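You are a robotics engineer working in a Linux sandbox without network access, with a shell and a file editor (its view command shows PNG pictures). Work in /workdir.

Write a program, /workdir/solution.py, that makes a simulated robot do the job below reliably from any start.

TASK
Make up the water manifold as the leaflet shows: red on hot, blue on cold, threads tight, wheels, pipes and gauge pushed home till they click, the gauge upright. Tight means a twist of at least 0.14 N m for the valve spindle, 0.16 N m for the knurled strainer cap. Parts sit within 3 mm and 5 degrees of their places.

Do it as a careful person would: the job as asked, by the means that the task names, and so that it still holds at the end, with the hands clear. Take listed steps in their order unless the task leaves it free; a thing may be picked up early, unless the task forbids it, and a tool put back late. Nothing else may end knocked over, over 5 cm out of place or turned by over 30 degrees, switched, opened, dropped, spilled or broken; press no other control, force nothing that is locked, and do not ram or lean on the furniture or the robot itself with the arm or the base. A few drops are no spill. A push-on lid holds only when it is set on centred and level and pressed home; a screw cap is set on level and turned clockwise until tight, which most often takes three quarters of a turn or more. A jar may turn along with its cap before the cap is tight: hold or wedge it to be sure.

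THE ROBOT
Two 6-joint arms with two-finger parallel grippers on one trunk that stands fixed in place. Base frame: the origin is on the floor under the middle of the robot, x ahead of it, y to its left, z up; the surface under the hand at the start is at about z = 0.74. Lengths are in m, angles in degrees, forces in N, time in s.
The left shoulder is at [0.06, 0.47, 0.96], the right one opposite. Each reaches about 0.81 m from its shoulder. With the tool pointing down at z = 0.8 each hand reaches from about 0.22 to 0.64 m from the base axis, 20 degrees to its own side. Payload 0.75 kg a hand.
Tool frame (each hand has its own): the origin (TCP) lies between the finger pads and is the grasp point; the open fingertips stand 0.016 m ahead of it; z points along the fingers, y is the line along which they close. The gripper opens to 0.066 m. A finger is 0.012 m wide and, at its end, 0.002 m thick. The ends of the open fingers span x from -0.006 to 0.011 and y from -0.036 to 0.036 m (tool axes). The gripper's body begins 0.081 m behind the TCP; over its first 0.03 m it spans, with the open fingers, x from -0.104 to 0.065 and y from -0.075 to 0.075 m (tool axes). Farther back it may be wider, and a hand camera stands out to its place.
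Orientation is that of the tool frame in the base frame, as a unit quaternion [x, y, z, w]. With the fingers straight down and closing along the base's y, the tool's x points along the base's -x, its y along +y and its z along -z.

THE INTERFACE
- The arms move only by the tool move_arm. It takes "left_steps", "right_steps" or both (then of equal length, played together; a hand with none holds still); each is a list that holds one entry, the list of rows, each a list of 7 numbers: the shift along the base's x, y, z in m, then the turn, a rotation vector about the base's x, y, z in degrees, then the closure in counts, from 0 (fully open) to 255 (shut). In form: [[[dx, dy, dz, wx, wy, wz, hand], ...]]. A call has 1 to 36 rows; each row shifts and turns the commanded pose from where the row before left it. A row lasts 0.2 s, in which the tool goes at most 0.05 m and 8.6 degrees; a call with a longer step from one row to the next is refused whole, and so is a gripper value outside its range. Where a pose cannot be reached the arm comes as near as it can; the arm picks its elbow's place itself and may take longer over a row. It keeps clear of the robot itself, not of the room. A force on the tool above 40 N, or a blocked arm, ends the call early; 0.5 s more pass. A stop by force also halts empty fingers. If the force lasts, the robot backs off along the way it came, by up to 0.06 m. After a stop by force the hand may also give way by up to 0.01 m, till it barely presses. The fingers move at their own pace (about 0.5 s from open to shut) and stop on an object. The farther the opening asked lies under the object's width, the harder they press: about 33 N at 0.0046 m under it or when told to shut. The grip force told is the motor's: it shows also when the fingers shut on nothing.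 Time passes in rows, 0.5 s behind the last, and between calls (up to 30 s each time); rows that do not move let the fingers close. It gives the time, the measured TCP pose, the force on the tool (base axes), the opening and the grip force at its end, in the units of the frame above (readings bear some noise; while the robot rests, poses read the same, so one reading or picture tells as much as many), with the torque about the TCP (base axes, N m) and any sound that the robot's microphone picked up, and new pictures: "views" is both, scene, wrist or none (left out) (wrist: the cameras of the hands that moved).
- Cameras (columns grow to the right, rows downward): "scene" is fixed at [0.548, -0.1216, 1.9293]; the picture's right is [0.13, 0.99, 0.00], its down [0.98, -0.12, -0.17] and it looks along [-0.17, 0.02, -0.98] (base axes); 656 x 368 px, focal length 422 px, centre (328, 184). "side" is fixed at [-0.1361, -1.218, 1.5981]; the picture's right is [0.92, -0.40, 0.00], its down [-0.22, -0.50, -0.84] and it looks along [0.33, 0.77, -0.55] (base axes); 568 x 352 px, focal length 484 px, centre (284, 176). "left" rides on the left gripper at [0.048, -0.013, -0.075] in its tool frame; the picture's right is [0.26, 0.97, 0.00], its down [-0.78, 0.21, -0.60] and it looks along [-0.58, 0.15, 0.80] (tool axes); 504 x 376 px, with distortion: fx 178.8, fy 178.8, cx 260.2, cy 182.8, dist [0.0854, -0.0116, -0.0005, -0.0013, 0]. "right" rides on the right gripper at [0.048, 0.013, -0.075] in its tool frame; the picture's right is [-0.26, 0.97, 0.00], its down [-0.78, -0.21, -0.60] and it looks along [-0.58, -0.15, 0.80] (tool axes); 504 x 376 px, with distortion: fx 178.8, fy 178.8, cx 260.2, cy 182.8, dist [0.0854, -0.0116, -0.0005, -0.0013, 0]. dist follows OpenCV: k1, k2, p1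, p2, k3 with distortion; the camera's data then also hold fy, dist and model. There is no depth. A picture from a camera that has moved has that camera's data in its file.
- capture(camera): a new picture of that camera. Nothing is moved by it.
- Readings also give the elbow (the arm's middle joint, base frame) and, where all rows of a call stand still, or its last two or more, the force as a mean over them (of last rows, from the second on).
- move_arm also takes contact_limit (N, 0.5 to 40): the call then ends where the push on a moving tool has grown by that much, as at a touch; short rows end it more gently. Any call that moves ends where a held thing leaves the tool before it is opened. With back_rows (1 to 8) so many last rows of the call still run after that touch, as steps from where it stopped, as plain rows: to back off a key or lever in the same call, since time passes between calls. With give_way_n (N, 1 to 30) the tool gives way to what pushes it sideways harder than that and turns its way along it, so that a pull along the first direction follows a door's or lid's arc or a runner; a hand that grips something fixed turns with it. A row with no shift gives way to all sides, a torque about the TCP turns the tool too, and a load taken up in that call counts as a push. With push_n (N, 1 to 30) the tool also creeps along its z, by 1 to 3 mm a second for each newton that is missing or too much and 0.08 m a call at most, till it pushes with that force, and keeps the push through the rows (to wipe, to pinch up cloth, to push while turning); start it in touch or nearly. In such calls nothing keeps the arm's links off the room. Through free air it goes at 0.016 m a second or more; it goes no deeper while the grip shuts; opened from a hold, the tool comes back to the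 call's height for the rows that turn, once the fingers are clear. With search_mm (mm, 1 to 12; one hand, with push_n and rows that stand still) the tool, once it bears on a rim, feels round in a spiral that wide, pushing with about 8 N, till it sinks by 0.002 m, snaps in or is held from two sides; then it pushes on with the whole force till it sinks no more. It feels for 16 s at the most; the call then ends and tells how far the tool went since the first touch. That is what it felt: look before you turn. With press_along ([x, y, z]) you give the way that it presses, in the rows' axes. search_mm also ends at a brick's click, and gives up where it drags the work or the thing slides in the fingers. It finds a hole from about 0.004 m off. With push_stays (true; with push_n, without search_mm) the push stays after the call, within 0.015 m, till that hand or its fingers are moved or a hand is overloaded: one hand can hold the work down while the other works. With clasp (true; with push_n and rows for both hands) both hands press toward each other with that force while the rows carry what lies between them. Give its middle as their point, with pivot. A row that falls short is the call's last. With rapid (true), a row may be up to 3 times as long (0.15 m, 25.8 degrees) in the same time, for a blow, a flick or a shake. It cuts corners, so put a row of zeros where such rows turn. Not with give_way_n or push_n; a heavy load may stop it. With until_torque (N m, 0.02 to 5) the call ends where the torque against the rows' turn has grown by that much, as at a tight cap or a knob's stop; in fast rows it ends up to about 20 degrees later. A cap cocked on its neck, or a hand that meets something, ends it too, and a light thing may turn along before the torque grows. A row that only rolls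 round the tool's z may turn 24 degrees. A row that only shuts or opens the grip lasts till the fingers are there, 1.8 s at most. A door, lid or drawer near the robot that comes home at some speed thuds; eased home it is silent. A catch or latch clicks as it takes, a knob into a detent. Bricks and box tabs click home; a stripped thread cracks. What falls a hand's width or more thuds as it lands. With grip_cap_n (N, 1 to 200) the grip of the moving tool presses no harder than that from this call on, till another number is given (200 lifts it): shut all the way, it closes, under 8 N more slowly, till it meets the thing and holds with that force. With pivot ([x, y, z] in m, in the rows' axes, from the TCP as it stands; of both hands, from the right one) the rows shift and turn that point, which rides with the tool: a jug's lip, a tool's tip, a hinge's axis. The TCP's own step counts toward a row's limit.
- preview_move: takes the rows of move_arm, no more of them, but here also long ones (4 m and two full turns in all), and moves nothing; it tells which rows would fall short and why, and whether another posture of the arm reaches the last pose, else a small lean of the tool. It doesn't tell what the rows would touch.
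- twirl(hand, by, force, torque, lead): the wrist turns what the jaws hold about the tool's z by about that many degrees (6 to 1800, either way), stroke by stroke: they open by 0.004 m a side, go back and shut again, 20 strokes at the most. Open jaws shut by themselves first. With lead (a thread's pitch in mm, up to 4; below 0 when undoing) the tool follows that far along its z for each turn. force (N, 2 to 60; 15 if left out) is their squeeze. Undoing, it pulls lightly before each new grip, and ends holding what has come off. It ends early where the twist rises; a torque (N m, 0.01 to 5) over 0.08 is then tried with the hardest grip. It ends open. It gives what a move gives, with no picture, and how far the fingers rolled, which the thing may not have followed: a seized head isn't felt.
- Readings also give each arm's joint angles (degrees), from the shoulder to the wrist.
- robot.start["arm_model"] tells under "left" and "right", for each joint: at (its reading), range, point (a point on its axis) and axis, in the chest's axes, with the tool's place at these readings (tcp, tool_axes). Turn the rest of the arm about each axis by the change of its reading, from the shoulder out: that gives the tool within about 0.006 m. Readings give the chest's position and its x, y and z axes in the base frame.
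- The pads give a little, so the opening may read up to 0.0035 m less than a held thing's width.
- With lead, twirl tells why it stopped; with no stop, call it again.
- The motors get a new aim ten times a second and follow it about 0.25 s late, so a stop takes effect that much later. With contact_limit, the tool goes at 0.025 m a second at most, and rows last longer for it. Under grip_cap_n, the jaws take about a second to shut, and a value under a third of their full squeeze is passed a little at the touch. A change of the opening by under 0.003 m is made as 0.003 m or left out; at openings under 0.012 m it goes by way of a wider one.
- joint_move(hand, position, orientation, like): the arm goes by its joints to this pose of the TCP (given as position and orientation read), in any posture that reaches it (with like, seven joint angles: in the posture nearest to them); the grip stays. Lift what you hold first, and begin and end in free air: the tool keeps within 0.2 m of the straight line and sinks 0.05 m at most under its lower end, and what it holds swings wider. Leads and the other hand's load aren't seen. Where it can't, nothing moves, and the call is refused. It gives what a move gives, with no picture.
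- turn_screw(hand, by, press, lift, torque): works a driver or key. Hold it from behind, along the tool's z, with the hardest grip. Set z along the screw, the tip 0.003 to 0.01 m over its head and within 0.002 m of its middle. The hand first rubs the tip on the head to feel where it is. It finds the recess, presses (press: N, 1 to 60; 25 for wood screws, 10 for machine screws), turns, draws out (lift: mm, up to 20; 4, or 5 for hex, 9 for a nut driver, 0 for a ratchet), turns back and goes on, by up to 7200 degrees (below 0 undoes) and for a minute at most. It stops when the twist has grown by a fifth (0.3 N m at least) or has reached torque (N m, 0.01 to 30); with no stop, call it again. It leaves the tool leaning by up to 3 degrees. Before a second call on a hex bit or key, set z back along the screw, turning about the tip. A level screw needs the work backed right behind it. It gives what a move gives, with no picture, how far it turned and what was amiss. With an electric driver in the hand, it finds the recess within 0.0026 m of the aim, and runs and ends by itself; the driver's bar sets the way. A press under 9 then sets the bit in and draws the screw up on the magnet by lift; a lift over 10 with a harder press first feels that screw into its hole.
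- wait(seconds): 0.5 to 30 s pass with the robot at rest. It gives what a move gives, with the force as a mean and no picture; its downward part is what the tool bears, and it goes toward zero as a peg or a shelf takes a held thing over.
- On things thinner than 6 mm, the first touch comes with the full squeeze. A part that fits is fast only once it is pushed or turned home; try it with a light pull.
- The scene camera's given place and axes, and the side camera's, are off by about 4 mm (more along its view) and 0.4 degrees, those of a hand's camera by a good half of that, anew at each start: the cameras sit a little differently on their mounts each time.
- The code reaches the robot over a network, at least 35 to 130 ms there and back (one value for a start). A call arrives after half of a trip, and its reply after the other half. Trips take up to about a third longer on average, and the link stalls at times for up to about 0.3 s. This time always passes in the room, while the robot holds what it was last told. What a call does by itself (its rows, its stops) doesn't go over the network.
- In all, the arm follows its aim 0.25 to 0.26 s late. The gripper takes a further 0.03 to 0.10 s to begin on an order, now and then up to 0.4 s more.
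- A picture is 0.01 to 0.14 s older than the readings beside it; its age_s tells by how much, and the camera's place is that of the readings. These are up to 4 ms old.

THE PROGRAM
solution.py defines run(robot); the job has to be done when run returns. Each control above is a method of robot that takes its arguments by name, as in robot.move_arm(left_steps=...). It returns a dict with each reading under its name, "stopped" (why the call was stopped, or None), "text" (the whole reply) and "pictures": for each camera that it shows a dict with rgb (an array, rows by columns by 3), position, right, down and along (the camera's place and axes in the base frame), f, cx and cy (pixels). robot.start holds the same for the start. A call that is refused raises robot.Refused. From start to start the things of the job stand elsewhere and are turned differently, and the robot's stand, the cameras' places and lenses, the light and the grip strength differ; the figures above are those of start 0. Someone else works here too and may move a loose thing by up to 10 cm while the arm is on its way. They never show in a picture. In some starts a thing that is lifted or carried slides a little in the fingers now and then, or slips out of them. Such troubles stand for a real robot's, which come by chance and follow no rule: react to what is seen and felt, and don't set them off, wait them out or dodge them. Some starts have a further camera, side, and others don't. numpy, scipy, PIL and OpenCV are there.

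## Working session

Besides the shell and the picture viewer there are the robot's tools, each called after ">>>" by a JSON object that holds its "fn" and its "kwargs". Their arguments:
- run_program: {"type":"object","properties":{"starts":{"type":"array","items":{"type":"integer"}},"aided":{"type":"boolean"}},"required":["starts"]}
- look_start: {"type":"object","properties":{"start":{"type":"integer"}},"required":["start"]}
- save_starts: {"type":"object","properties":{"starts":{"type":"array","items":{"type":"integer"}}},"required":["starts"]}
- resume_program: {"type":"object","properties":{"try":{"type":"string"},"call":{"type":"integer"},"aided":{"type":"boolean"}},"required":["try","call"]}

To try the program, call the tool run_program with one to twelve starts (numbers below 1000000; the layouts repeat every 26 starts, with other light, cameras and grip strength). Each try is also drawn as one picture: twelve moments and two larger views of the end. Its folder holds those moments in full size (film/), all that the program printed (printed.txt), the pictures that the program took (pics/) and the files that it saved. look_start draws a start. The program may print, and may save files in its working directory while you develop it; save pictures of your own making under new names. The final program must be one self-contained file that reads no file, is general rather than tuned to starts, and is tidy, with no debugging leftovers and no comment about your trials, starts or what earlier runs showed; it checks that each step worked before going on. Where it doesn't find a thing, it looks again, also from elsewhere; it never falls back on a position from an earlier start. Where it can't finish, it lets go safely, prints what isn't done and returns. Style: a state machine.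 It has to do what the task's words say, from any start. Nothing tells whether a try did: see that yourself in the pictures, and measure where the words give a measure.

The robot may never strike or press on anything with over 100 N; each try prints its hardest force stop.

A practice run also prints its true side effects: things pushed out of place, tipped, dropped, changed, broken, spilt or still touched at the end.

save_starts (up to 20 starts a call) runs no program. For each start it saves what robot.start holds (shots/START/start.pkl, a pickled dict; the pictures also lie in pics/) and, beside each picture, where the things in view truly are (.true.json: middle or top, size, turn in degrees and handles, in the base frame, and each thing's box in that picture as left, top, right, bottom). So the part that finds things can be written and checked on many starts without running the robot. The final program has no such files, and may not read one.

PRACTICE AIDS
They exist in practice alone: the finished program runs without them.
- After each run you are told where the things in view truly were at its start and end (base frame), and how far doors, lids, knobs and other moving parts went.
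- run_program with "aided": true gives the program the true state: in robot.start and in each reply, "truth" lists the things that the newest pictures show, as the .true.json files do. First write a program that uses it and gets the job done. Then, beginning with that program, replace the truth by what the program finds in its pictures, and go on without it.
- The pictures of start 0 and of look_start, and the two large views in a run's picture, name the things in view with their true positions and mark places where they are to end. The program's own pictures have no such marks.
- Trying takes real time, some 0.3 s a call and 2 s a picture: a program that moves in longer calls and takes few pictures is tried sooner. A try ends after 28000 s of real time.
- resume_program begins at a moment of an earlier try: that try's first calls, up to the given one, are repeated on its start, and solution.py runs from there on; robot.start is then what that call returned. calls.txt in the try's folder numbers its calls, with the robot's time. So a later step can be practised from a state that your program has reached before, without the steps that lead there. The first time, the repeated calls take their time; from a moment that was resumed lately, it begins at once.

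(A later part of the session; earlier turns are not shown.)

```bash
cd /workdir; cat src/m3_shape.py src/m4_vision.py
```

```text
# ---------------------------------------------------------------- shapes (drawn in mm)

def polygon(sides, radius, phase=0.0):
    a = phase * DEG + np.arange(sides) * 2 * np.pi / sides
    return radius * np.c_[np.cos(a), np.sin(a)]


def rectangle(x0, x1, y0, y1):
    return np.array([[x0, y0], [x1, y0], [x1, y1], [x0, y1]], float)


def raised(outline, z):
    return np.c_[outline, np.full(len(outline), z)]


class Solid:
    """An upright cylinder or prism in its own frame. `shows` names the edges that a camera can make out."""

    def __init__(self, z0, z1, section, at=(0, 0, 0), axes=np.eye(3), shows='foot side top', rings=(), tint=None):
        self.frame = Pose(np.array(at) * MM, axes)
        self.z0, self.z1, self.shows, self.tint = z0 * MM, z1 * MM, shows, tint
        self.radius = section * MM if np.isscalar(section) else None
        self.outline = (polygon(12, section) if self.radius else section) * MM
        self.rings = [(r * MM, z * MM) for r, z in rings]

    def planes(self):
        """Twelve side planes and two end planes, as outward normals and offsets."""
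        along = np.roll(self.outline, -1, 0) - self.outline
        normals = np.c_[along[:, 1], -along[:, 0]] / np.linalg.norm(along, axis=1)[:, None]
        sides = np.c_[normals, np.zeros(len(normals)), (normals * self.outline).sum(1)]
        planes = np.vstack([np.resize(sides, (12, 4)), [0, 0, 1, self.z1], [0, 0, -1, -self.z0]])
        normals = planes[:, :3] @ self.frame.R.T
        return np.c_[normals, planes[:, 3] + normals @ self.frame.p]

    def creases(self, step):
        """Points and tangents on the edges that do not depend on where the camera is."""
        found = [np.zeros((0, 6))]
        ends = [z for z, name in ((self.z0, 'foot'), (self.z1, 'top')) if name in self.shows]
        for r, z in self.rings + [(self.radius, z) for z in ends if self.radius]:
            around = polygon(max(12, int(2 * np.pi * r / step)), 1, 3)
            found.append(np.c_[r * around, np.full(len(around), z), -around[:, 1], around[:, 0], 0 * around[:, 0]])
        if not self.radius:
            for a, b in zip(self.outline, np.roll(self.outline, -1, 0)):
                found += [segment(np.r_[a, z], np.r_[b, z], step) for z in ends]
                if 'side' in self.shows:
                    found.append(segment(np.r_[a, self.z0], np.r_[a, self.z1], step))
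        return self.placed(np.vstack(found))

    def silhouette(self, eye, step):
        e = self.frame.local(eye)
        if not self.radius or 'side' not in self.shows or np.hypot(e[0], e[1]) <= self.radius:
            return np.zeros((0, 6))
        spread = np.arccos(self.radius / np.hypot(e[0], e[1]))
        feet = [self.radius * np.array([np.cos(a), np.sin(a)]) for a in (heading(e) - spread, heading(e) + spread)]
        return self.placed(np.vstack([segment(np.r_[f, self.z0], np.r_[f, self.z1], step) for f in feet]))

    def placed(self, samples):
        return np.c_[self.frame.apply(samples[:, :3]), samples[:, 3:] @ self.frame.R.T]

    def core(self):
        ring = np.vstack([0.7 * self.outline[::max(1, len(self.outline) // 6)], [0, 0]])
        return self.frame.apply(np.vstack([raised(ring, z) for z in segment(Z * self.z0, Z * self.z1, 6 * MM)[:, 2]]))

    def corners(self, levels=2):
        return self.frame.apply(np.vstack([raised(self.outline, z) for z in np.linspace(self.z0, self.z1, levels)]))


def segment(a, b, step):
    n = max(1, int(round(norm(b - a) / step)))
    return np.c_[a + (np.arange(n)[:, None] + 0.5) / n * (b - a), np.tile(unit(b - a), (n, 1))]


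def behind(points, eye, planes, margin):
    """Which points lie behind one of the convex bodies, each grown by the margin, as seen from the eye."""
    room = planes[..., 3] + margin - planes[..., :3] @ eye
    rate = ((points - eye) @ planes[..., :3].reshape(-1, 3).T).reshape((len(points),) + room.shape)
    t = room / np.where(np.abs(rate) < 1e-12, 1e-12, rate)
    enter, leave = np.where(rate < 0, t, 0).max(2), np.where(rate >= 0, t, 1).min(2)
    return (np.minimum(leave, 1) > np.maximum(enter, 0)).any(1)


class Shape:
    """A thing made of solids, with the edges that show from a given place."""

    def __init__(self, solids, step=2.0):
        self.solids, self.step = solids, step * MM
        self.planes = np.array([s.planes() for s in solids])
        self.creases = np.vstack([s.creases(self.step) for s in solids])
        self.corners = np.vstack([s.corners() for s in solids])
        self.middle = (self.corners.min(0) + self.corners.max(0)) / 2

    def edges(self, eye):
        samples = np.vstack([self.creases] + [s.silhouette(eye, self.step) for s in self.solids])
        return samples[~behind(samples[:, :3], eye, self.planes, -0.15 * MM)]


TOWARD_ROBOT = rot_y(-np.pi / 2)
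ALONG_BAR = rot_x(-np.pi / 2)
VALVE_Y = (0, -65, -145, -210)
GAUGE_Y, STRAINER_Y = -277, -345
BAR_Z, BOSS_TOP, STRAINER_TOP, OUTLET_X = 45, 78, 89.2, -45.3
PLATE = (-34.6, 44.2, -379.3, 49.5)
PLATE_TOP = 2.8


def manifold_solids():
    solids = [Solid(0, PLATE_TOP, rectangle(*PLATE), shows='top'),
              Solid(BAR_Z, BOSS_TOP - 0.3, 10.9, (0, GAUGE_Y, 0), shows='side', rings=[(10.4, 78), (7.4, 78)]),
              Solid(24, STRAINER_TOP, 19.9, (0, STRAINER_Y, 0), rings=[(12.3, STRAINER_TOP)])]
    for y in VALVE_Y:
        solids += [Solid(BAR_Z, BOSS_TOP - 0.3, 14.9, (0, y, 0), shows='side', rings=[(14.4, 78), (10.55, 78)]),
                   Solid(0, -OUTLET_X, 12.4, (0, y, BAR_Z), TOWARD_ROBOT, 'side top', [(8, -OUTLET_X)]),
                   Solid(39.4, 42, 12.8, (0, y, BAR_Z), TOWARD_ROBOT, 'foot top')]
    for y0, y1 in ((-97, 33), (STRAINER_Y, -115)):
        solids += [Solid(y0, y1, polygon(8, 16), (0, 0, BAR_Z), ALONG_BAR, 'foot side'),
                   Solid(y1 - 2, y1 + 6, polygon(6, 17.5), (0, 0, BAR_Z), ALONG_BAR)]
    solids += [Solid(PLATE_TOP, 37, rectangle(-18, 18, -7.5, 7.5), (0, y, 0), shows='foot side')
               for y in (-32, -178, -308)]
    solids += [Solid(0, PLATE_TOP + 0.2, rectangle(-33.3, -21.5, -20.5, 20.5), (0, y, 0), shows='top')
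               for y in (-35.4, -178.8)]
    return solids


MANIFOLD = Shape(manifold_solids(), 3.5)
BOARD_TOP = 20
BOARD = Shape([Solid(0, BOARD_TOP, rectangle(-100, 100, -90, 90), shows='top')]
              + [Solid(0, BOARD_TOP + 0.2, r, (x, y, 0), shows='top')
                 for x, y, r in ((-66, 0, 9.5), (0, 0, 9.5), (-66, 60, 9.5), (0, 60, 9.5), (70, 50, 6.5))], 5)
CRADLE = Shape([Solid(0, 80, rectangle(-30, 30, -14, 2))], 100)

# A part's origin is the middle of the end that goes in first; its z points back out of the hole.
SPINDLE = Shape([Solid(0.8, 12, 8.9, shows='foot side', tint='brass'),
                 Solid(12, 27, polygon(6, 13.8, 30), tint='steel'),
                 Solid(27, 32, 7.7, shows='side top', tint='steel'),
                 Solid(32, 45.6, 3.4, shows='side top', tint='brass')], 1.5)
WHEEL = Shape([Solid(5, 19.3, polygon(8, 18.85, 22.5), shows='foot top', tint='paint'),
               Solid(0, 22, 7, shows='', tint='paint')], 1.5)
STRAINER = Shape([Solid(0, 53.5, 11.5, shows='foot side', rings=[(10.45, 55)], tint='steel'),
                  Solid(53, 55, 9, shows='', tint='steel')], 1.5)
CAP = Shape([Solid(0, 24, 19.7, shows='foot side', rings=[(18.1, 26)], tint='brass'),
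             Solid(24, 26, 17, shows='', tint='brass')])
GAUGE = Shape([Solid(26.4, 45, 24.85, rings=[(22.35, 45.1)], tint='steel'),
               Solid(0, 26.4, 6.8, shows='')])
PIPE = Shape([Solid(0, 82, 7.5, shows='foot side', tint='paint'), Solid(82, 106, 10.5, tint='steel')], 2.5)

# A finger, slice by slice from its tip: z, from x, to x, inner face, outer face.
FINGER = np.array([[16, -3, 8, 0, 2.5], [8, -5, 10, 0, 5], [0, -7, 12, 0, 7], [-10, -10.5, 15, 0.5, 10],
                   [-20, -14, 18, 1, 13], [-30, -18, 21, 2, 17], [-40, -22, 24.5, 3, 21],
                   [-52, -26, 30, 3.5, 23], [-64, -28, 32, 4, 24], [-81, -24, 27, 5, 24]]) * MM


def finger_points(opening, sign):
    z, x0, x1, y0, y1 = FINGER.T
    return np.vstack([np.c_[x, sign * (y + opening / 2), z] for x in (x0, (x0 + x1) / 2, x1) for y in (y0, y1)])


def finger_planes(opening):
    """Both fingers as convex bodies, for working out what they hide."""
    hull = ConvexHull(finger_points(opening, 1)).equations * [1, 1, 1, -1]
    return np.array([hull, hull * [1, -1, 1, 1]])


def box_points(x0, x1, y0, y1, z0, z1, step=11):
    points = lattice(*(np.linspace(a, b, int((b - a) / step) + 2) for a, b in ((x0, x1), (y0, y1), (z0, z1))))
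    return points[((points == [x0, y0, z0]) | (points == [x1, y1, z1])).any(1)] * MM


def finger_skin():
    rings = []
    for z in np.r_[16, 12, 8, 4, 0, np.arange(-6, -82, -7.5)] * MM:
        x0, x1, y0, y1 = (np.interp(-z, -FINGER[:, 0], column) for column in FINGER.T[1:])
        rings.append(lattice(np.linspace(x0, x1, int((x1 - x0) / (7 * MM)) + 2), [y0, y1], [z]))
        rings.append(lattice([x0, x1], [(y0 + y1) / 2], [z]))
    return np.vstack(rings)


FINGER_SKIN = finger_skin()
HAND_SKIN = np.vstack([box_points(-25, 25, -75, 75, -120, -81), box_points(-104, -25, -21, 21, -125, -75),
                       box_points(25, 62, -28, 28, -100, -65), box_points(-35, 35, -35, 35, -235, -120, 24)])


def hand_points(opening):
    """Points all over the hand, in the tool frame, and the room that each of them needs."""
    finger = FINGER_SKIN + Y * opening / 2
    need = np.interp(-finger[:, 2], [-4 * MM, 40 * MM], [0.5 * MM, 3.5 * MM])
    return np.vstack([finger, finger * [1, -1, 1], HAND_SKIN]), np.r_[need, need, np.full(len(HAND_SKIN), 5 * MM)]
# ---------------------------------------------------------------- cameras and edge fitting

def given_pose(picture):
    axes = np.array([picture['right'], picture['down'], picture['along']], float).T
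    return Pose(picture['position'], to_matrix(to_vector(axes)))


class View:
    """A picture, the camera's pose and, for a hand camera, the hand that shows in it."""

    def __init__(self, picture, pose, tool=None, opening=None):
        self.rgb = np.asarray(picture['rgb'])
        self.image = self.rgb.astype(np.float32)
        self.pose, self.tool, self.opening = pose, tool, opening
        self.focal = np.array([picture['f'], picture.get('fy', picture['f'])], float)
        self.centre = np.array([picture['cx'], picture['cy']]) - 0.5
        self.lens = np.array(picture.get('dist', np.zeros(5)), float)
        self.fingers = finger_planes(opening) if tool else None

    def project(self, points):
        c = self.pose.local(points)
        x, y = (c[..., i] / np.maximum(c[..., 2], 1e-3) for i in (0, 1))
        k1, k2, p1, p2, _ = self.lens
        r2 = np.minimum(x * x + y * y, 4.0)
        g = 1 + k1 * r2 + k2 * r2 * r2
        bent = np.stack([x * g + 2 * p1 * x * y + p2 * (r2 + 2 * x * x),
                         y * g + p1 * (r2 + 2 * y * y) + 2 * p2 * x * y], -1)
        return bent * self.focal + self.centre

    def framed(self, points, border=4):
        pixels, size = self.project(points), np.array(self.rgb.shape[1::-1])
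        return (self.pose.local(points)[..., 2] > 0.02) & ((pixels > border) & (pixels < size - 1 - border)).all(-1)

    def shows(self, points, others=()):
        """Which points are in the picture and not behind the fingers or the other (shape, pose) pairs."""
        seen = self.framed(points)
        if self.tool and seen.any():
            seen[seen] = ~behind(self.tool.local(points[seen]), self.tool.local(self.pose.p), self.fingers, 0.8 * MM)
        for shape, pose in others:
            if seen.any():
                seen[seen] = ~behind(pose.local(points[seen]), pose.local(self.pose.p), shape.planes, -0.15 * MM)
        return seen

    def outline(self, shape, pose, others=()):
        """The shape's visible edge points and their tangents, in the shape's frame."""
        samples = shape.edges(pose.local(self.pose.p))
        samples = samples[self.shows(pose.apply(samples[:, :3]), others)]
        ray = pose.local(self.pose.p) - samples[:, :3]
        end_on = np.abs((ray * samples[:, 3:]).sum(1)) > 0.97 * np.linalg.norm(ray, axis=1)
        return samples[~end_on]

    def normals(self, samples, pose):
        points = pose.apply(samples[:, :3])
        pixels = self.project(points)
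        t = self.project(points + samples[:, 3:] @ pose.R.T * 1e-4) - pixels
        return points, pixels, t[:, ::-1] * [-1, 1] / np.maximum(np.linalg.norm(t, axis=1), 1e-9)[:, None]

    def sample(self, pixels, image=None):
        pixels = pixels.astype(np.float32)
        return cv2.remap(self.image if image is None else image, pixels[..., 0], pixels[..., 1], cv2.INTER_CUBIC,
                         borderMode=cv2.BORDER_REPLICATE)

    def lookup(self, image, points):
        """The image's values at the pixels where the points show."""
        pixels = np.clip(np.round(self.project(points)).astype(int), 0, np.array(image.shape[::-1]) - 1)
        return image[pixels[..., 1], pixels[..., 0]]

    def nearest_edges(self, pixels, normals, spread):
        """How far along its normal each pixel has the likeliest edge, and how clear that choice is."""
        reach = np.ceil(2.5 * spread + 1)
        t = np.arange(-reach - 0.5, reach + 0.6, 0.5)
        across = pixels[:, None] + t[:, None] * normals[:, None]
        along = (normals[:, ::-1] * [-0.8, 0.8])[:, None]
        profile = sum(self.sample(across + k * along) for k in (-1, 0, 1)) / 3
        step = np.linalg.norm(profile[:, 2:] - profile[:, :-2], axis=2) / (0.35 + profile[:, 1:-1].mean(2) / 200)
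        before, here, after = step[:, :-2], step[:, 1:-1], step[:, 2:]
        place = t[2:-2] + np.clip(0.25 * (before - after) / np.minimum(before - 2 * here + after, -1e-6), -1, 1)
        vote = ((here >= before) & (here > after)) * np.minimum(here, 40) ** 2 * np.exp(-0.5 * (place / spread) ** 2)
        best = np.arange(len(pixels)), vote.argmax(1)
        return place[best], vote[best] / (vote.sum(1) + 72)


def nudged(pose, x):
    return Pose(pose.p + x[:3], to_matrix(x[3:]) @ pose.R)


def difference(pose, base):
    return np.r_[pose.p - base.p, to_vector(pose.R @ base.R.T)]


class Fit:
    """A fitted pose, the share of its edges that the pictures bear out, and what they tell about it."""

    def __init__(self, pose, score=0.0, count=0, information=np.zeros((6, 6))):
        self.pose, self.score, self.count, self.information = pose, score, count, information


def fit_edges(views, shape, pose, doubt, spreads=(3, 2, 1.5, 1, 1), others=(), expected=None):
    """Moves the pose till the shape's edges lie on those in the views. doubt: covariance about the expected pose."""
    prior, expected = np.linalg.inv(doubt), expected or pose
    for k, spread in enumerate(spreads):
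        if k % 3 == 0:
            outlines = [view.outline(shape, pose, others) for view in views]
            if sum(map(len, outlines)) < 12:
                return Fit(pose)
        slopes, gaps, weights = [], [], []
        for view, samples in zip(views, outlines):
            if len(samples):
                points, pixels, normals = view.normals(samples, pose)
                gap, weight = view.nearest_edges(pixels, normals, spread)
                shift = ((view.project(points + 1e-5 * np.eye(3)[:, None]) - pixels) * normals).sum(2).T / 1e-5
                slopes.append(np.c_[shift, np.cross(points - pose.p, shift)])
                gaps.append(gap)
                weights.append(weight)
        slope, gap, weight = np.vstack(slopes), np.concatenate(gaps), np.concatenate(weights)
        x = np.zeros(6)
        for _ in range(4):
            trust = 0.5 * weight / (spread ** 2 + 2.25 * (slope @ x - gap) ** 2)
            information = slope.T @ (slope * trust[:, None])
            x = np.linalg.solve(information + prior, slope.T @ (trust * gap) - prior @ difference(pose, expected))
        pose = nudged(pose, x)
    return Fit(pose, float(np.mean(weight * (np.abs(slope @ x - gap) < 0.9))), len(gap), information)


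def doubt_of(shift, turn, axes=np.eye(3)):
    """Covariance of a pose from its spread along and about the given axes (mm, degrees)."""
    spread = np.r_[np.broadcast_to(shift, 3) * MM, np.broadcast_to(turn, 3) * DEG]
    frame = np.kron(np.eye(2), axes)
    return frame @ np.diag(spread ** 2) @ frame.T


def edge_maps(view, blur):
    """For eight directions, how much the picture changes along that direction rather than across it."""
    smooth = cv2.GaussianBlur(view.image, (0, 0), 0.8)
    gx, gy = cv2.Sobel(smooth, cv2.CV_32F, 1, 0) / 8, cv2.Sobel(smooth, cv2.CV_32F, 0, 1) / 8
    xx, xy, yy = (gx * gx).sum(2), (gx * gy).sum(2), (gy * gy).sum(2)
    size = [np.sqrt(np.maximum(c * c * xx + 2 * c * s * xy + s * s * yy, 0)) for c, s in polygon(16, 1)[:8]]
    return np.array([cv2.GaussianBlur(np.clip((size[k] - size[k - 4]) / 15, -1, 1).astype(np.float32), (0, 0), blur)
                     for k in range(8)])


def edge_scores(view, maps, samples, pose, moved):
    """How well the edge samples match the picture in each of the moved copies of their points."""
    normals = view.normals(samples, pose)[2]
    direction = np.round(np.arctan2(normals[:, 1], normals[:, 0]) / np.pi * 8).astype(int) % 8
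    pixels = np.clip(np.round(view.project(moved)).astype(int), 0, np.array(maps.shape[:0:-1]) - 1)
    return maps[direction, pixels[..., 1], pixels[..., 0]].mean(-1)


class Plan:
    """A view redrawn as seen from straight above, true to scale at one height."""

    def __init__(self, view, z, low, high, cell):
        self.view, self.cell = view, cell
        xs, ys = (np.arange(low[i], high[i], cell) for i in (0, 1))
        self.points = lattice(xs, ys, [z]).reshape(len(xs), len(ys), 3)
        self.valid = view.framed(self.points, 1)

    def view_of(self, image):
        return np.maximum(self.view.sample(self.view.project(self.points), image), 0)

    def blobs(self, mask, least):
        """The points of each patch of the mask that covers at least that area, the largest first."""
        count, labels, stats, _ = cv2.connectedComponentsWithStats((mask & self.valid).astype(np.uint8))
        found = [self.points[labels == k] for k in range(1, count) if stats[k, 4] * self.cell ** 2 >= least]
        return sorted(found, key=len, reverse=True)


def main_direction(points):
    return np.linalg.svd(points - points.mean(0), full_matrices=False)[2][0]


def disc(radius):
    return cv2.getStructuringElement(cv2.MORPH_ELLIPSE, (2 * int(radius) + 1,) * 2)


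# ---------------------------------------------------------------- calibration

TABLE_Z = 0.74
BENCH_LOW, BENCH_HIGH = (0.25, -0.7), (0.78, 0.62)


def find_manifold(view):
    """The manifold's pose from the overhead picture: its brass bar first, then its edges."""
    plan = Plan(view, TABLE_Z + 0.055, BENCH_LOW, BENCH_HIGH, 2 * MM)
    red, green, blue = cv2.split(plan.view_of(view.image))
    brassy = (green - blue) / (red + 10)
    mask = (brassy > np.median(brassy) + 0.16) & (green > 0.66 * red)
    mask = cv2.morphologyEx(mask.astype(np.uint8), cv2.MORPH_CLOSE, np.ones((1, 19), np.uint8)) > 0
    maps, best = edge_maps(view, 1.0), Fit(None)
    for bar in plan.blobs(mask, 0.002)[:2]:
        axes = rot_z(wrap(heading(main_direction(bar)) - np.pi / 2, np.pi))
        pose = Pose(bar.mean(0) * [1, 1, 0] + axes @ [0, 0.168, TABLE_Z], axes)
        samples = view.outline(MANIFOLD, pose)[::2]
        shifts = lattice(np.arange(-12, 13, 3), np.arange(-120, 121, 3), [0]) * MM @ axes.T
        scores = edge_scores(view, maps, samples, pose, pose.apply(samples[:, :3]) + shifts[:, None])
        fit = fit_edges([view], MANIFOLD, pose.shifted(shifts[scores.argmax()]),
                        doubt_of([8, 8, 0.5], [0.1, 0.1, 3]), (2, 2, 1.5, 1, 1))
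        best = max(best, fit, key=lambda f: f.score)
    return best.pose if best.score > 0.25 else None


class Calibration:
    """Joint offsets, hand camera mounts and the manifold's pose, from all that the hands have seen of it."""

    ARM_SPREAD = np.r_[np.radians([1, 1, 1, 4, 4, 4]), [3 * MM] * 3, [0.3 * DEG] * 3]
    MANIFOLD_SPREAD = np.r_[8 * MM, 8 * MM, 0.7 * MM, 0.02 * DEG, 0.02 * DEG, 0.3 * DEG]

    def __init__(self, arms, manifold):
        self.arms, self.first, self.manifold = arms, manifold, manifold
        self.x = np.zeros(30)
        self.sightings = []

    def span(self, side):
        return slice(6, 18) if side == 'left' else slice(18, 30)

    def camera(self, side, q, given):
        x = self.x[self.span(side)]
        mount = nudged(forward(side, q).inv() @ given, x[6:])
        return forward(side, q + x[:6]) @ mount

    def view(self, arm, picture):
        view = View(picture, self.camera(arm.side, arm.q, given_pose(picture)), arm.tool, arm.opening)
        view.source = arm.side, arm.q.copy(), given_pose(picture)
        return view

    def seen_count(self, side):
        return sum(source[0] == side for source, _, _ in self.sightings)

    def wobble(self, view, shift, turn):
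        """Covariance of the manifold's pose that comes of a camera off by so many mm and degrees."""
        lever = np.eye(6)
        lever[:3, 3:] = np.cross(np.eye(3), self.manifold.p - view.pose.p).T
        return lever @ doubt_of(shift, turn) @ lever.T

    def guesses(self, view):
        """Poses of the manifold that match the view if the wrist is read up to 8 degrees wrong."""
        samples = view.outline(MANIFOLD, self.manifold)[::3]
        if len(samples) < 20:
            return []
        maps, points = edge_maps(view, 2.0), self.manifold.apply(samples[:, :3])
        turns = Rotation.from_rotvec(lattice(*[np.radians(np.arange(-8, 8.1, 1))] * 3)).as_matrix()
        found = []
        for pivot in (view.pose.p, view.tool.p - view.tool.axis * HAND):
            moved = pivot + (points - pivot) @ turns.transpose(0, 2, 1)
            order = np.argsort(-edge_scores(view, maps, samples, self.manifold, moved))
            found += [self.manifold.turned(turns[k], pivot) for k in order[[0, 6]]]
        return found

    def sight(self, view, others=()):
        """Fits the manifold in a hand camera's view and learns from it."""
        known = self.seen_count(view.source[0])
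        if known < 2:
            fits = [fit_edges([view], MANIFOLD, guess, self.wobble(view, 8, 4), (4, 3, 3, 2, 2, 1.5, 1, 1), others)
                    for guess in [self.manifold] + self.guesses(view)]
            fit = max(fits, key=lambda f: f.score)
        elif known < 5:
            fit = fit_edges([view], MANIFOLD, self.manifold, self.wobble(view, 4, 2), (5, 4, 3, 2, 1.5, 1, 1), others)
        else:
            fit = fit_edges([view], MANIFOLD, self.manifold, self.wobble(view, 1, 0.4), (2.5, 2, 1.5, 1, 1), others)
        if fit.score < 0.42 or fit.count < 120:
            return None
        doubt = np.linalg.inv(fit.information + np.eye(6)) + self.wobble(view, 0.25, 0.08)
        self.sightings.append((view.source, view.pose.inv() @ fit.pose, np.linalg.inv(doubt)))
        self.solve()
        return fit

    def solve(self):
        prior = np.r_[self.MANIFOLD_SPREAD, self.ARM_SPREAD, self.ARM_SPREAD] ** -2
        for k in range(4):
            normal, pull = np.diag(prior), -prior * self.x
            for (side, q, given), seen, weight in self.sightings:
                camera, span = self.camera(side, q, given), self.span(side)
                tool, axes, points = chain(side, q + self.x[span][:6])
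                where = camera @ seen
                slope = np.zeros((6, 30))
                slope[:, :6] = -np.eye(6)
                slope[:, span] = np.vstack([np.c_[np.cross(axes, where.p - points), axes],
                                            np.c_[tool.R.T, np.zeros((3, 3))],
                                            np.c_[np.cross(tool.R.T, where.p - camera.p), tool.R.T]]).T
                miss = difference(where, self.manifold)
                weight = weight / (1 + (k > 1) * miss @ weight @ miss / 40)
                normal += slope.T @ weight @ slope
                pull -= slope.T @ weight @ miss
            self.x += np.linalg.solve(normal, pull)
            self.manifold = nudged(self.first, self.x[:6])
        for side, arm in self.arms.items():
            arm.offset = self.x[self.span(side)][:6].copy()
```

```bash
cd /workdir; cat src/m5_parts.py src/m6_find.py
```

```text
# ---------------------------------------------------------------- the parts and the leaflet's steps

SPINS = np.radians(np.arange(0, 360, 15))
PITCH = 2 * MM
DIAL_UPRIGHT = -90 * DEG


def pad_point(tip=8):
    """The point between the pads, in the tool frame, that lies this many mm from the fingertips."""
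    return np.array([2.5, 0, 16 - tip]) * MM


class Hold:
    """Grips at height z of a part: from all round, at these leans from its axis and rolls about the fingers."""

    def __init__(self, z, width, leans, rolls=(0, 180), step=15, tip=8, cost=0.0):
        self.z, self.width = z * MM, width * MM
        lean, roll, azimuth = np.radians(lattice(leans, rolls, np.arange(0, 360, step))).T
        axes = tool_axes(azimuth, lean, roll)
        self.grasps = Pose(Z * self.z - axes @ pad_point(tip), axes)
        self.costs = cost + 1.0 * (roll != roll[0])


class Kind:
    """A sort of part.

    rests: (tilt, height of its middle, period of its yaw) for each way it can lie, the usual one first.
    holds: the first serves to fit it, the others only to move it.
    entry, home: how deep it goes before it needs a thread or a click, and how deep it ends.
    """

    def __init__(self, name, shape, rests, holds, entry, home, fixing=None, paint=None, squeeze=200):
        self.name, self.shape, self.rests, self.hold = name, shape, rests, holds[0]
        self.entry, self.home, self.fixing, self.squeeze = entry * MM, home * MM, fixing, squeeze
        self.grasps = Pose(np.vstack([h.grasps.p for h in holds]), np.vstack([h.grasps.R for h in holds]))
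        self.widths = np.concatenate([np.full(len(h.costs), h.width) for h in holds])
        self.costs = np.concatenate([h.costs for h in holds])
        tints = sorted({s.tint for s in shape.solids if s.tint})
        cores = [np.vstack([s.core() for s in shape.solids if s.tint == tint]) for tint in tints]
        self.patches = [(paint if tint == 'paint' else tint, core[::1 + len(core) // 40])
                        for tint, core in zip(tints, cores)]

    def resting(self, rest, places, yaws):
        return Pose(places + Z * rest[1] * MM, rot_z(yaws) @ rot_x(rest[0] * DEG)) @ Pose(-self.shape.middle)


ANY_LEAN = range(0, 181, 10)
SPINDLES = Kind('spindle', SPINDLE, [(90, 12, 360), (0, 23, 60)],
                [Hold(20, 25, range(15, 66, 5)), Hold(20, 25, ANY_LEAN),
                 Hold(38.5, 6.8, range(50, 131, 5), step=5, tip=6, cost=2),
                 Hold(23, 45.5, (82, 90, 98), (90, 270), step=2.5, tip=4, cost=2),
                 Hold(23, 46.5, (75,), (90, 270), step=2.5, tip=2, cost=2)], 6, 12.5, 'thread')
WHEELS = {paint: Kind(f'{paint} wheel', WHEEL, [(0, 11, 45), (90, 18, 360)],
                      [Hold(13, 36.5, range(15, 56, 5)), Hold(13, 36.5, ANY_LEAN),
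                       Hold(15, 36.5, range(0, 66, 5), step=7.5, tip=6, cost=1)], 9, 12.5, 'click', paint)
          for paint in ('red', 'blue')}
STRAINERS = Kind('strainer', STRAINER, [(0, 27.5, 0), (90, 11.5, 360)],
                 [Hold(48, 22, range(15, 51, 5)), Hold(40, 22, ANY_LEAN)], 33, 39.7, squeeze=20)
CAPS = Kind('cap', CAP, [(0, 13, 0), (90, 19.7, 360)],
            [Hold(17, 38.5, range(15, 51, 5)), Hold(13, 38.5, ANY_LEAN)], 9.5, 14.7, 'thread')
GAUGES = Kind('gauge', GAUGE, [(0, 22.5, 0), (90, 24.8, 360), (180, 22.5, 0)],
              [Hold(36, 48.6, range(15, 56, 5)), Hold(36, 48.6, ANY_LEAN, step=7.5)], 9, 14, 'click')
PIPES = {paint: Kind(f'{paint} pipe', PIPE, [(90, 12, 360)],
                     [Hold(94, 20, range(55, 91, 5), (180,)), Hold(94, 20, range(50, 141, 10)),
                      Hold(50, 15, range(40, 141, 10), tip=6, cost=1)], 14, 18, 'click', paint)
         for paint in ('red', 'blue')}
STEM_TOP, STRAINER_PROUD = 111.5, 104.5


class Job:
    """One part to be fitted. Its seat is the mouth that the part goes into, in the manifold's frame."""

    def __init__(self, name, kind, mouth, axes=np.eye(3), after=None):
        self.name, self.kind, self.after = name, kind, after
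        self.seat = Pose(np.array(mouth) * MM, axes)
        self.pose = None
        self.locked = self.done = self.doubtful = False
        self.tries = 0

    def at(self, depth, spin=0.0):
        return self.seat @ Pose(-Z * np.asarray(depth)[..., None], rot_z(spin))


def leaflet_jobs(manifold):
    """The leaflet's steps. Within a step the middle of the bench comes first, so the hands work over bare seats."""
    valves = sorted(zip(range(1, 5), VALVE_Y, ('red', 'red', 'blue', 'blue')),
                    key=lambda valve: abs(manifold.apply(Y * valve[1] * MM)[1]))
    spindles = [Job(f'spindle {n}', SPINDLES, (0, y, BOSS_TOP)) for n, y, _ in valves]
    wheels = [Job(f'{paint} wheel {n}', WHEELS[paint], (0, y, STEM_TOP), after=spindle)
              for (n, y, paint), spindle in zip(valves, spindles)]
    strainer = Job('strainer', STRAINERS, (0, STRAINER_Y, STRAINER_TOP))
    cap = Job('strainer cap', CAPS, (0, STRAINER_Y, STRAINER_PROUD), after=strainer)
    gauge = Job('gauge', GAUGES, (0, GAUGE_Y, BOSS_TOP))
    pipes = [Job(f'{paint} pipe {n}', PIPES[paint], (OUTLET_X, y, BAR_Z), TOWARD_ROBOT) for n, y, paint in valves]
    return spindles + wheels + [strainer, cap, gauge] + pipes


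class Part:
    """A loose part. It is sure once a hand's camera has seen it from near."""

    def __init__(self, kind, pose, score, sure):
        self.kind, self.pose, self.score, self.sure = kind, pose, score, sure

    @property
    def middle(self):
        return self.pose.apply(self.kind.shape.middle)


class Bench:
    """What is known to stand on the bench."""

    def __init__(self, calibration):
        self.calibration = calibration
        self.jobs = leaflet_jobs(calibration.manifold)
        self.board = None
        self.leaflet, self.rack, self.loose = [], [], []

    @property
    def manifold(self):
        return self.calibration.manifold

    def assembly(self, without=None):
        fitted = [(job.kind.shape, self.manifold @ job.pose) for job in self.jobs if job.pose and job is not without]
        return [(MANIFOLD, self.manifold)] + fitted

    def things(self, without=None):
        loose = [(part.kind.shape, part.pose) for part in self.loose if part is not without]
        board = [(BOARD, self.board)] if self.board else []
        return self.assembly(without) + self.leaflet + self.rack + board + loose

    def dropped(self, places):
        """The places, brought down onto the table, the board or the manifold's plate."""
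        height = np.zeros(places.shape[:-1])
        for pose, shape in ((self.manifold, MANIFOLD), (self.board, BOARD)):
            if pose:
                base, xy = shape.solids[0], pose.local(places)[..., :2]
                height[((xy > base.outline.min(0)) & (xy < base.outline.max(0))).all(-1)] = base.z1
        return places * [1, 1, 0] + Z * (TABLE_Z + height)[..., None]

    def missing(self):
        """The kinds of which fewer parts are surely found than are still to be fitted."""
        wanted = [job.kind for job in self.jobs if not job.pose]
        found = [part.kind for part in self.loose if part.sure]
        return [kind for kind in dict.fromkeys(wanted) if wanted.count(kind) > found.count(kind)]
# ---------------------------------------------------------------- finding things

UNKNOWN = 0.5


def ramp(x, low, high):
    return np.clip((x - low) / (high - low), 0, 1)


def cover(view, clouds, grow=0):
    """The pixels covered by the convex bodies that these clouds of points outline."""
    mask = np.zeros(view.rgb.shape[:2], np.uint8)
    for points in clouds:
        points = points[view.pose.local(points)[:, 2] > 8 * MM]
        if len(points) > 2:
            cv2.fillConvexPoly(mask, cv2.convexHull(np.round(view.project(points)).astype(np.int32)), 1)
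    return cv2.dilate(mask, disc(grow)) > 0


def clouds_of(solids, pose):
    return [pose.apply(solid.corners(4)) for solid in solids]


def bench_places(cell):
    return lattice(*(np.arange(low, high, cell) for low, high in zip(BENCH_LOW, BENCH_HIGH)), [TABLE_Z])


def tint_maps(view):
    """How much each pixel looks like each material, judged against the colour of the bench's wood."""
    red, green, blue = cv2.split(np.log(cv2.GaussianBlur(view.image, (0, 0), 0.6) + 8))
    places = bench_places(6 * MM)
    columns, rows = (np.unique(view.project(places[view.shows(places)]) // 4, axis=0).astype(int) * 4).T
    u, v = (c - np.median(c[rows, columns]) if len(rows) else c for c in (red - green, blue - green))
    maps = {'red': ramp(u, 0.2, 0.4) * ramp(v, -0.4, -0.2), 'blue': ramp(v, 0.38, 0.55),
            'brass': ramp(-u - v, 0.05, 0.15) * ramp(-v, -0.3, -0.15)}
    maps['steel'] = ramp(0.86 * v - 0.5 * u, 0.07, 0.2) * (1 - np.maximum.reduce(list(maps.values())))
    return maps


class Search:
    """Looks for loose parts in one view: by their colours first, then by their edges."""

    def __init__(self, view, bench):
        self.view, self.bench, self.others = view, bench, bench.assembly()
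        self.edges, self.tints = edge_maps(view, 1.0), tint_maps(view)
        known = clouds_of(MANIFOLD.solids[1:], bench.manifold)
        for shape, pose in self.others[1:] + bench.leaflet:
            known += clouds_of(shape.solids, pose)
        if view.tool:
            known += [view.tool.apply((FINGER_SKIN + Y * view.opening / 2) * [1, sign, 1]) for sign in (1, -1)]
        hidden = cover(view, known, 1)
        hidden[[0, -1]] = hidden[:, [0, -1]] = True
        self.tints['steel'][cover(view, clouds_of(MANIFOLD.solids[:1], bench.manifold), 1)] = UNKNOWN
        for tint in self.tints.values():
            tint[hidden] = UNKNOWN

    def colour(self, kind, poses):
        shares = [self.view.lookup(self.tints[tint], poses.apply(points)).mean(-1) for tint, points in kind.patches]
        return np.prod(shares, 0) ** (1 / len(shares))

    def seeds(self, kind, rest, places):
        """The few poses at these places whose colours match best, and stand out from what is around them."""
        tinted, up = np.maximum.reduce([self.tints[tint] for tint, _ in kind.patches]), Z * rest[1] * MM
        places = places[self.view.lookup(cv2.dilate(tinted, disc(4)), places + up) > UNKNOWN + 0.1]
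        yaws = np.radians(np.arange(0, 360 if rest[0] == 90 else 1, 10 if kind.shape is PIPE else 20))
        scores = np.array([self.colour(kind, kind.resting(rest, places, yaw)) for yaw in yaws])
        halo = raised(polygon(12, np.abs(kind.shape.corners[:, 0]).max() + 14 * MM), 0)
        around = self.view.lookup(tinted, (places + up)[:, None] + halo).mean(1)
        rank, found = (scores.max(0) > UNKNOWN + 0.03) * (scores.max(0) - 0.7 * around), []
        while len(rank) and rank.max() > 0.2 and len(found) < (10 if kind.shape is SPINDLE else 5):
            k = rank.argmax()
            found.append(kind.resting(rest, places[k], yaws[scores[:, k].argmax()]))
            rank[np.linalg.norm(places - places[k], axis=1) < 0.02] = 0
        return found

    def refine(self, kind, pose, reach, turns):
        """The part that matches best within that reach of the pose and at these turns from it."""
        view, shape, middle = self.view, kind.shape, pose.apply(kind.shape.middle)
        steps = np.linspace(-reach, reach, 2 * int(reach * view.focal[0] / norm(middle - view.pose.p)) + 3)
        shifts, tried = lattice(steps, steps, [0]), []
        for turn in turns:
            turned = pose.turned(rot_z(turn * DEG), middle)
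            samples = view.outline(shape, turned, self.others)
            if len(samples) >= 12:
                moved = turned.shifted(shifts)
                scores = edge_scores(view, self.edges, samples, turned, moved.apply(samples[:, :3]))
                scores += 0.5 * self.colour(kind, moved)
                tried.append((scores.max(), moved[scores.argmax()]))
        found = Part(kind, pose, 0.0, False)
        for _, start in sorted(tried, key=lambda t: -t[0])[:2]:
            doubt = doubt_of([3, 3, 1.5 if shape is PIPE else 0.7], [0.7, 0.7, 6])
            fit = fit_edges([view], shape, start, doubt, (2, 1.5, 1, 1), self.others)
            share = min(1.0, fit.count / (0.6 * len(shape.edges(start.local(view.pose.p)))))
            score = fit.score * np.sqrt(self.colour(kind, fit.pose) * share)
            if score > found.score:
                found = Part(kind, fit.pose, float(score), bool(view.tool))
        return found

    def parts(self, kinds, least, centre=None, radius=None, tumbled=False):
        places = bench_places(4 * MM)
        if radius:
            places = places[np.linalg.norm((places - centre)[:, :2], axis=1) < radius]
        places, found = self.bench.dropped(places[self.view.framed(places)]), []
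        for kind in kinds:
            for rest in kind.rests if tumbled else kind.rests[:1]:
                turns = {0: [0], 45: [0, 15, 30], 60: [0, 15, 30, 45]}.get(rest[2], [-40, -20, 0, 20, 40])
                turns = [-5, 0, 5] if kind.shape is PIPE else turns
                found += [self.refine(kind, seed, 6 * MM, turns) for seed in self.seeds(kind, rest, places)]
        kept, taken = [], np.zeros(self.view.rgb.shape[:2], bool)
        for part in sorted(found, key=lambda p: -p.score):
            own = cover(self.view, clouds_of(part.kind.shape.solids, part.pose))
            if part.score > least and own.any() and taken[own].mean() < 0.45:
                kept.append(part)
                taken |= own
        return kept


def find_board(view, manifold):
    """The drilled board's pose from the overhead picture: its dark holes first, then its edges."""
    places = bench_places(3 * MM)
    holes = places[:, None] + np.array([s.frame.p + Z * s.z1 for s in BOARD.solids[1:]]) @ manifold.R.T
    grey = cv2.blur(cv2.cvtColor(view.rgb, cv2.COLOR_RGB2GRAY), (3, 3))
    darkness = view.lookup(1 - grey / (cv2.medianBlur(grey, 15) + 1.0), holes)
    pose = Pose(places[np.clip(darkness, 0, 0.4).sum(1).argmax()], manifold.R)
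    fit = fit_edges([view], BOARD, pose, doubt_of([5, 5, 0.1], [0.1, 0.1, 2]))
    return fit.pose if fit.score > 0.2 else None


def find_leaflet(view, manifold):
    """A wedge that holds the leaflet, which stands behind the manifold and leans away from it."""
    plan = Plan(view, TABLE_Z, (manifold.p[0] + 0.05, BENCH_LOW[1] + 0.1), (1.0, BENCH_HIGH[1]), 3 * MM)
    paper = plan.view_of(tint_maps(view)['steel']) > 0.3
    paper = cv2.morphologyEx(paper.astype(np.uint8), cv2.MORPH_OPEN, disc(2))
    paper = cv2.morphologyEx(cv2.morphologyEx(paper, cv2.MORPH_CLOSE, disc(3)), cv2.MORPH_OPEN, disc(11))
    for sheet in sorted(plan.blobs(paper > 0, 0.008), key=lambda blob: norm(blob.mean(0) - manifold.p))[:1]:
        hull = sheet[ConvexHull(sheet[:, :2]).vertices]
        sides = np.roll(hull, -1, 0) - hull
        foot = sides[np.argmax(-sides[:, 1] * (np.abs(sides[:, 0]) < 0.6 * np.abs(sides[:, 1])))]
        axes = rot_z(heading(foot) + np.pi / 2)
        low, high = (hull @ axes).min(0), (hull @ axes).max(0)
        wedge = Solid(0, (high[1] - low[1]) / MM, np.array([[0., 0], [130, -265], [200, 0]]), axes=ALONG_BAR)
        return [(Shape([wedge], 500), Pose(axes @ low, axes))]
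    return []


def dial_marks():
    """Points on the needle, and on all that is printed on the dial, in the gauge's frame."""
    rays = np.array([[np.cos(a), np.sin(a)] for a in np.radians([225, 157.5, 90, 22.5, -45])])
    needle = np.arange(2, 17)[:, None] * rays[0]
    ticks = np.vstack([r * rays for r in (17.5, 18.2, 19, 19.7, 20.4)])
    figures = np.vstack([11.7 * rays + shift for shift in polygon(4, 1.2)] + [lattice(range(-5, 6, 2), [-14])])
    return raised(needle, 45.1) * MM, raised(np.vstack([needle, ticks, figures]), 45.1) * MM


def read_dial(view, pose):
    """The gauge's pose, spun about its axis till the print on its dial matches; None if that is not clear."""
    needle, marks = dial_marks()
    red, green, _ = cv2.split(np.log(cv2.GaussianBlur(view.image, (0, 0), 0.6) + 8))
    tries = lattice(np.arange(0, 360, 1.0), *[np.arange(-1.5, 1.6, 0.5)] * 2, [0])
    poses = pose @ Pose(tries[:, 1:] * MM, rot_z(tries[:, 0] * DEG))
    face = pose.apply(raised(np.vstack([polygon(24, r) for r in (6, 10, 14, 18)]), 45.1) * MM)
    if view.shows(face).mean() < 0.8:
        return None
    white = np.percentile(view.sample(view.project(face)[None], green), 70)
    ink, redness = np.clip(white - green, 0, 0.35), red - green
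    scores = (view.sample(view.project(poses.apply(marks)), ink).mean(1)
              + 0.5 * view.sample(view.project(poses.apply(needle)), redness).mean(1))
    best = scores.argmax()
    rival = scores[np.abs(wrap(tries[:, 0] - tries[best, 0], 360)) > 15].max()
    if scores[best] - rival < 0.2 * (scores[best] - np.median(scores)):
        return None
    return Pose(pose.p, poses.R[best])
```

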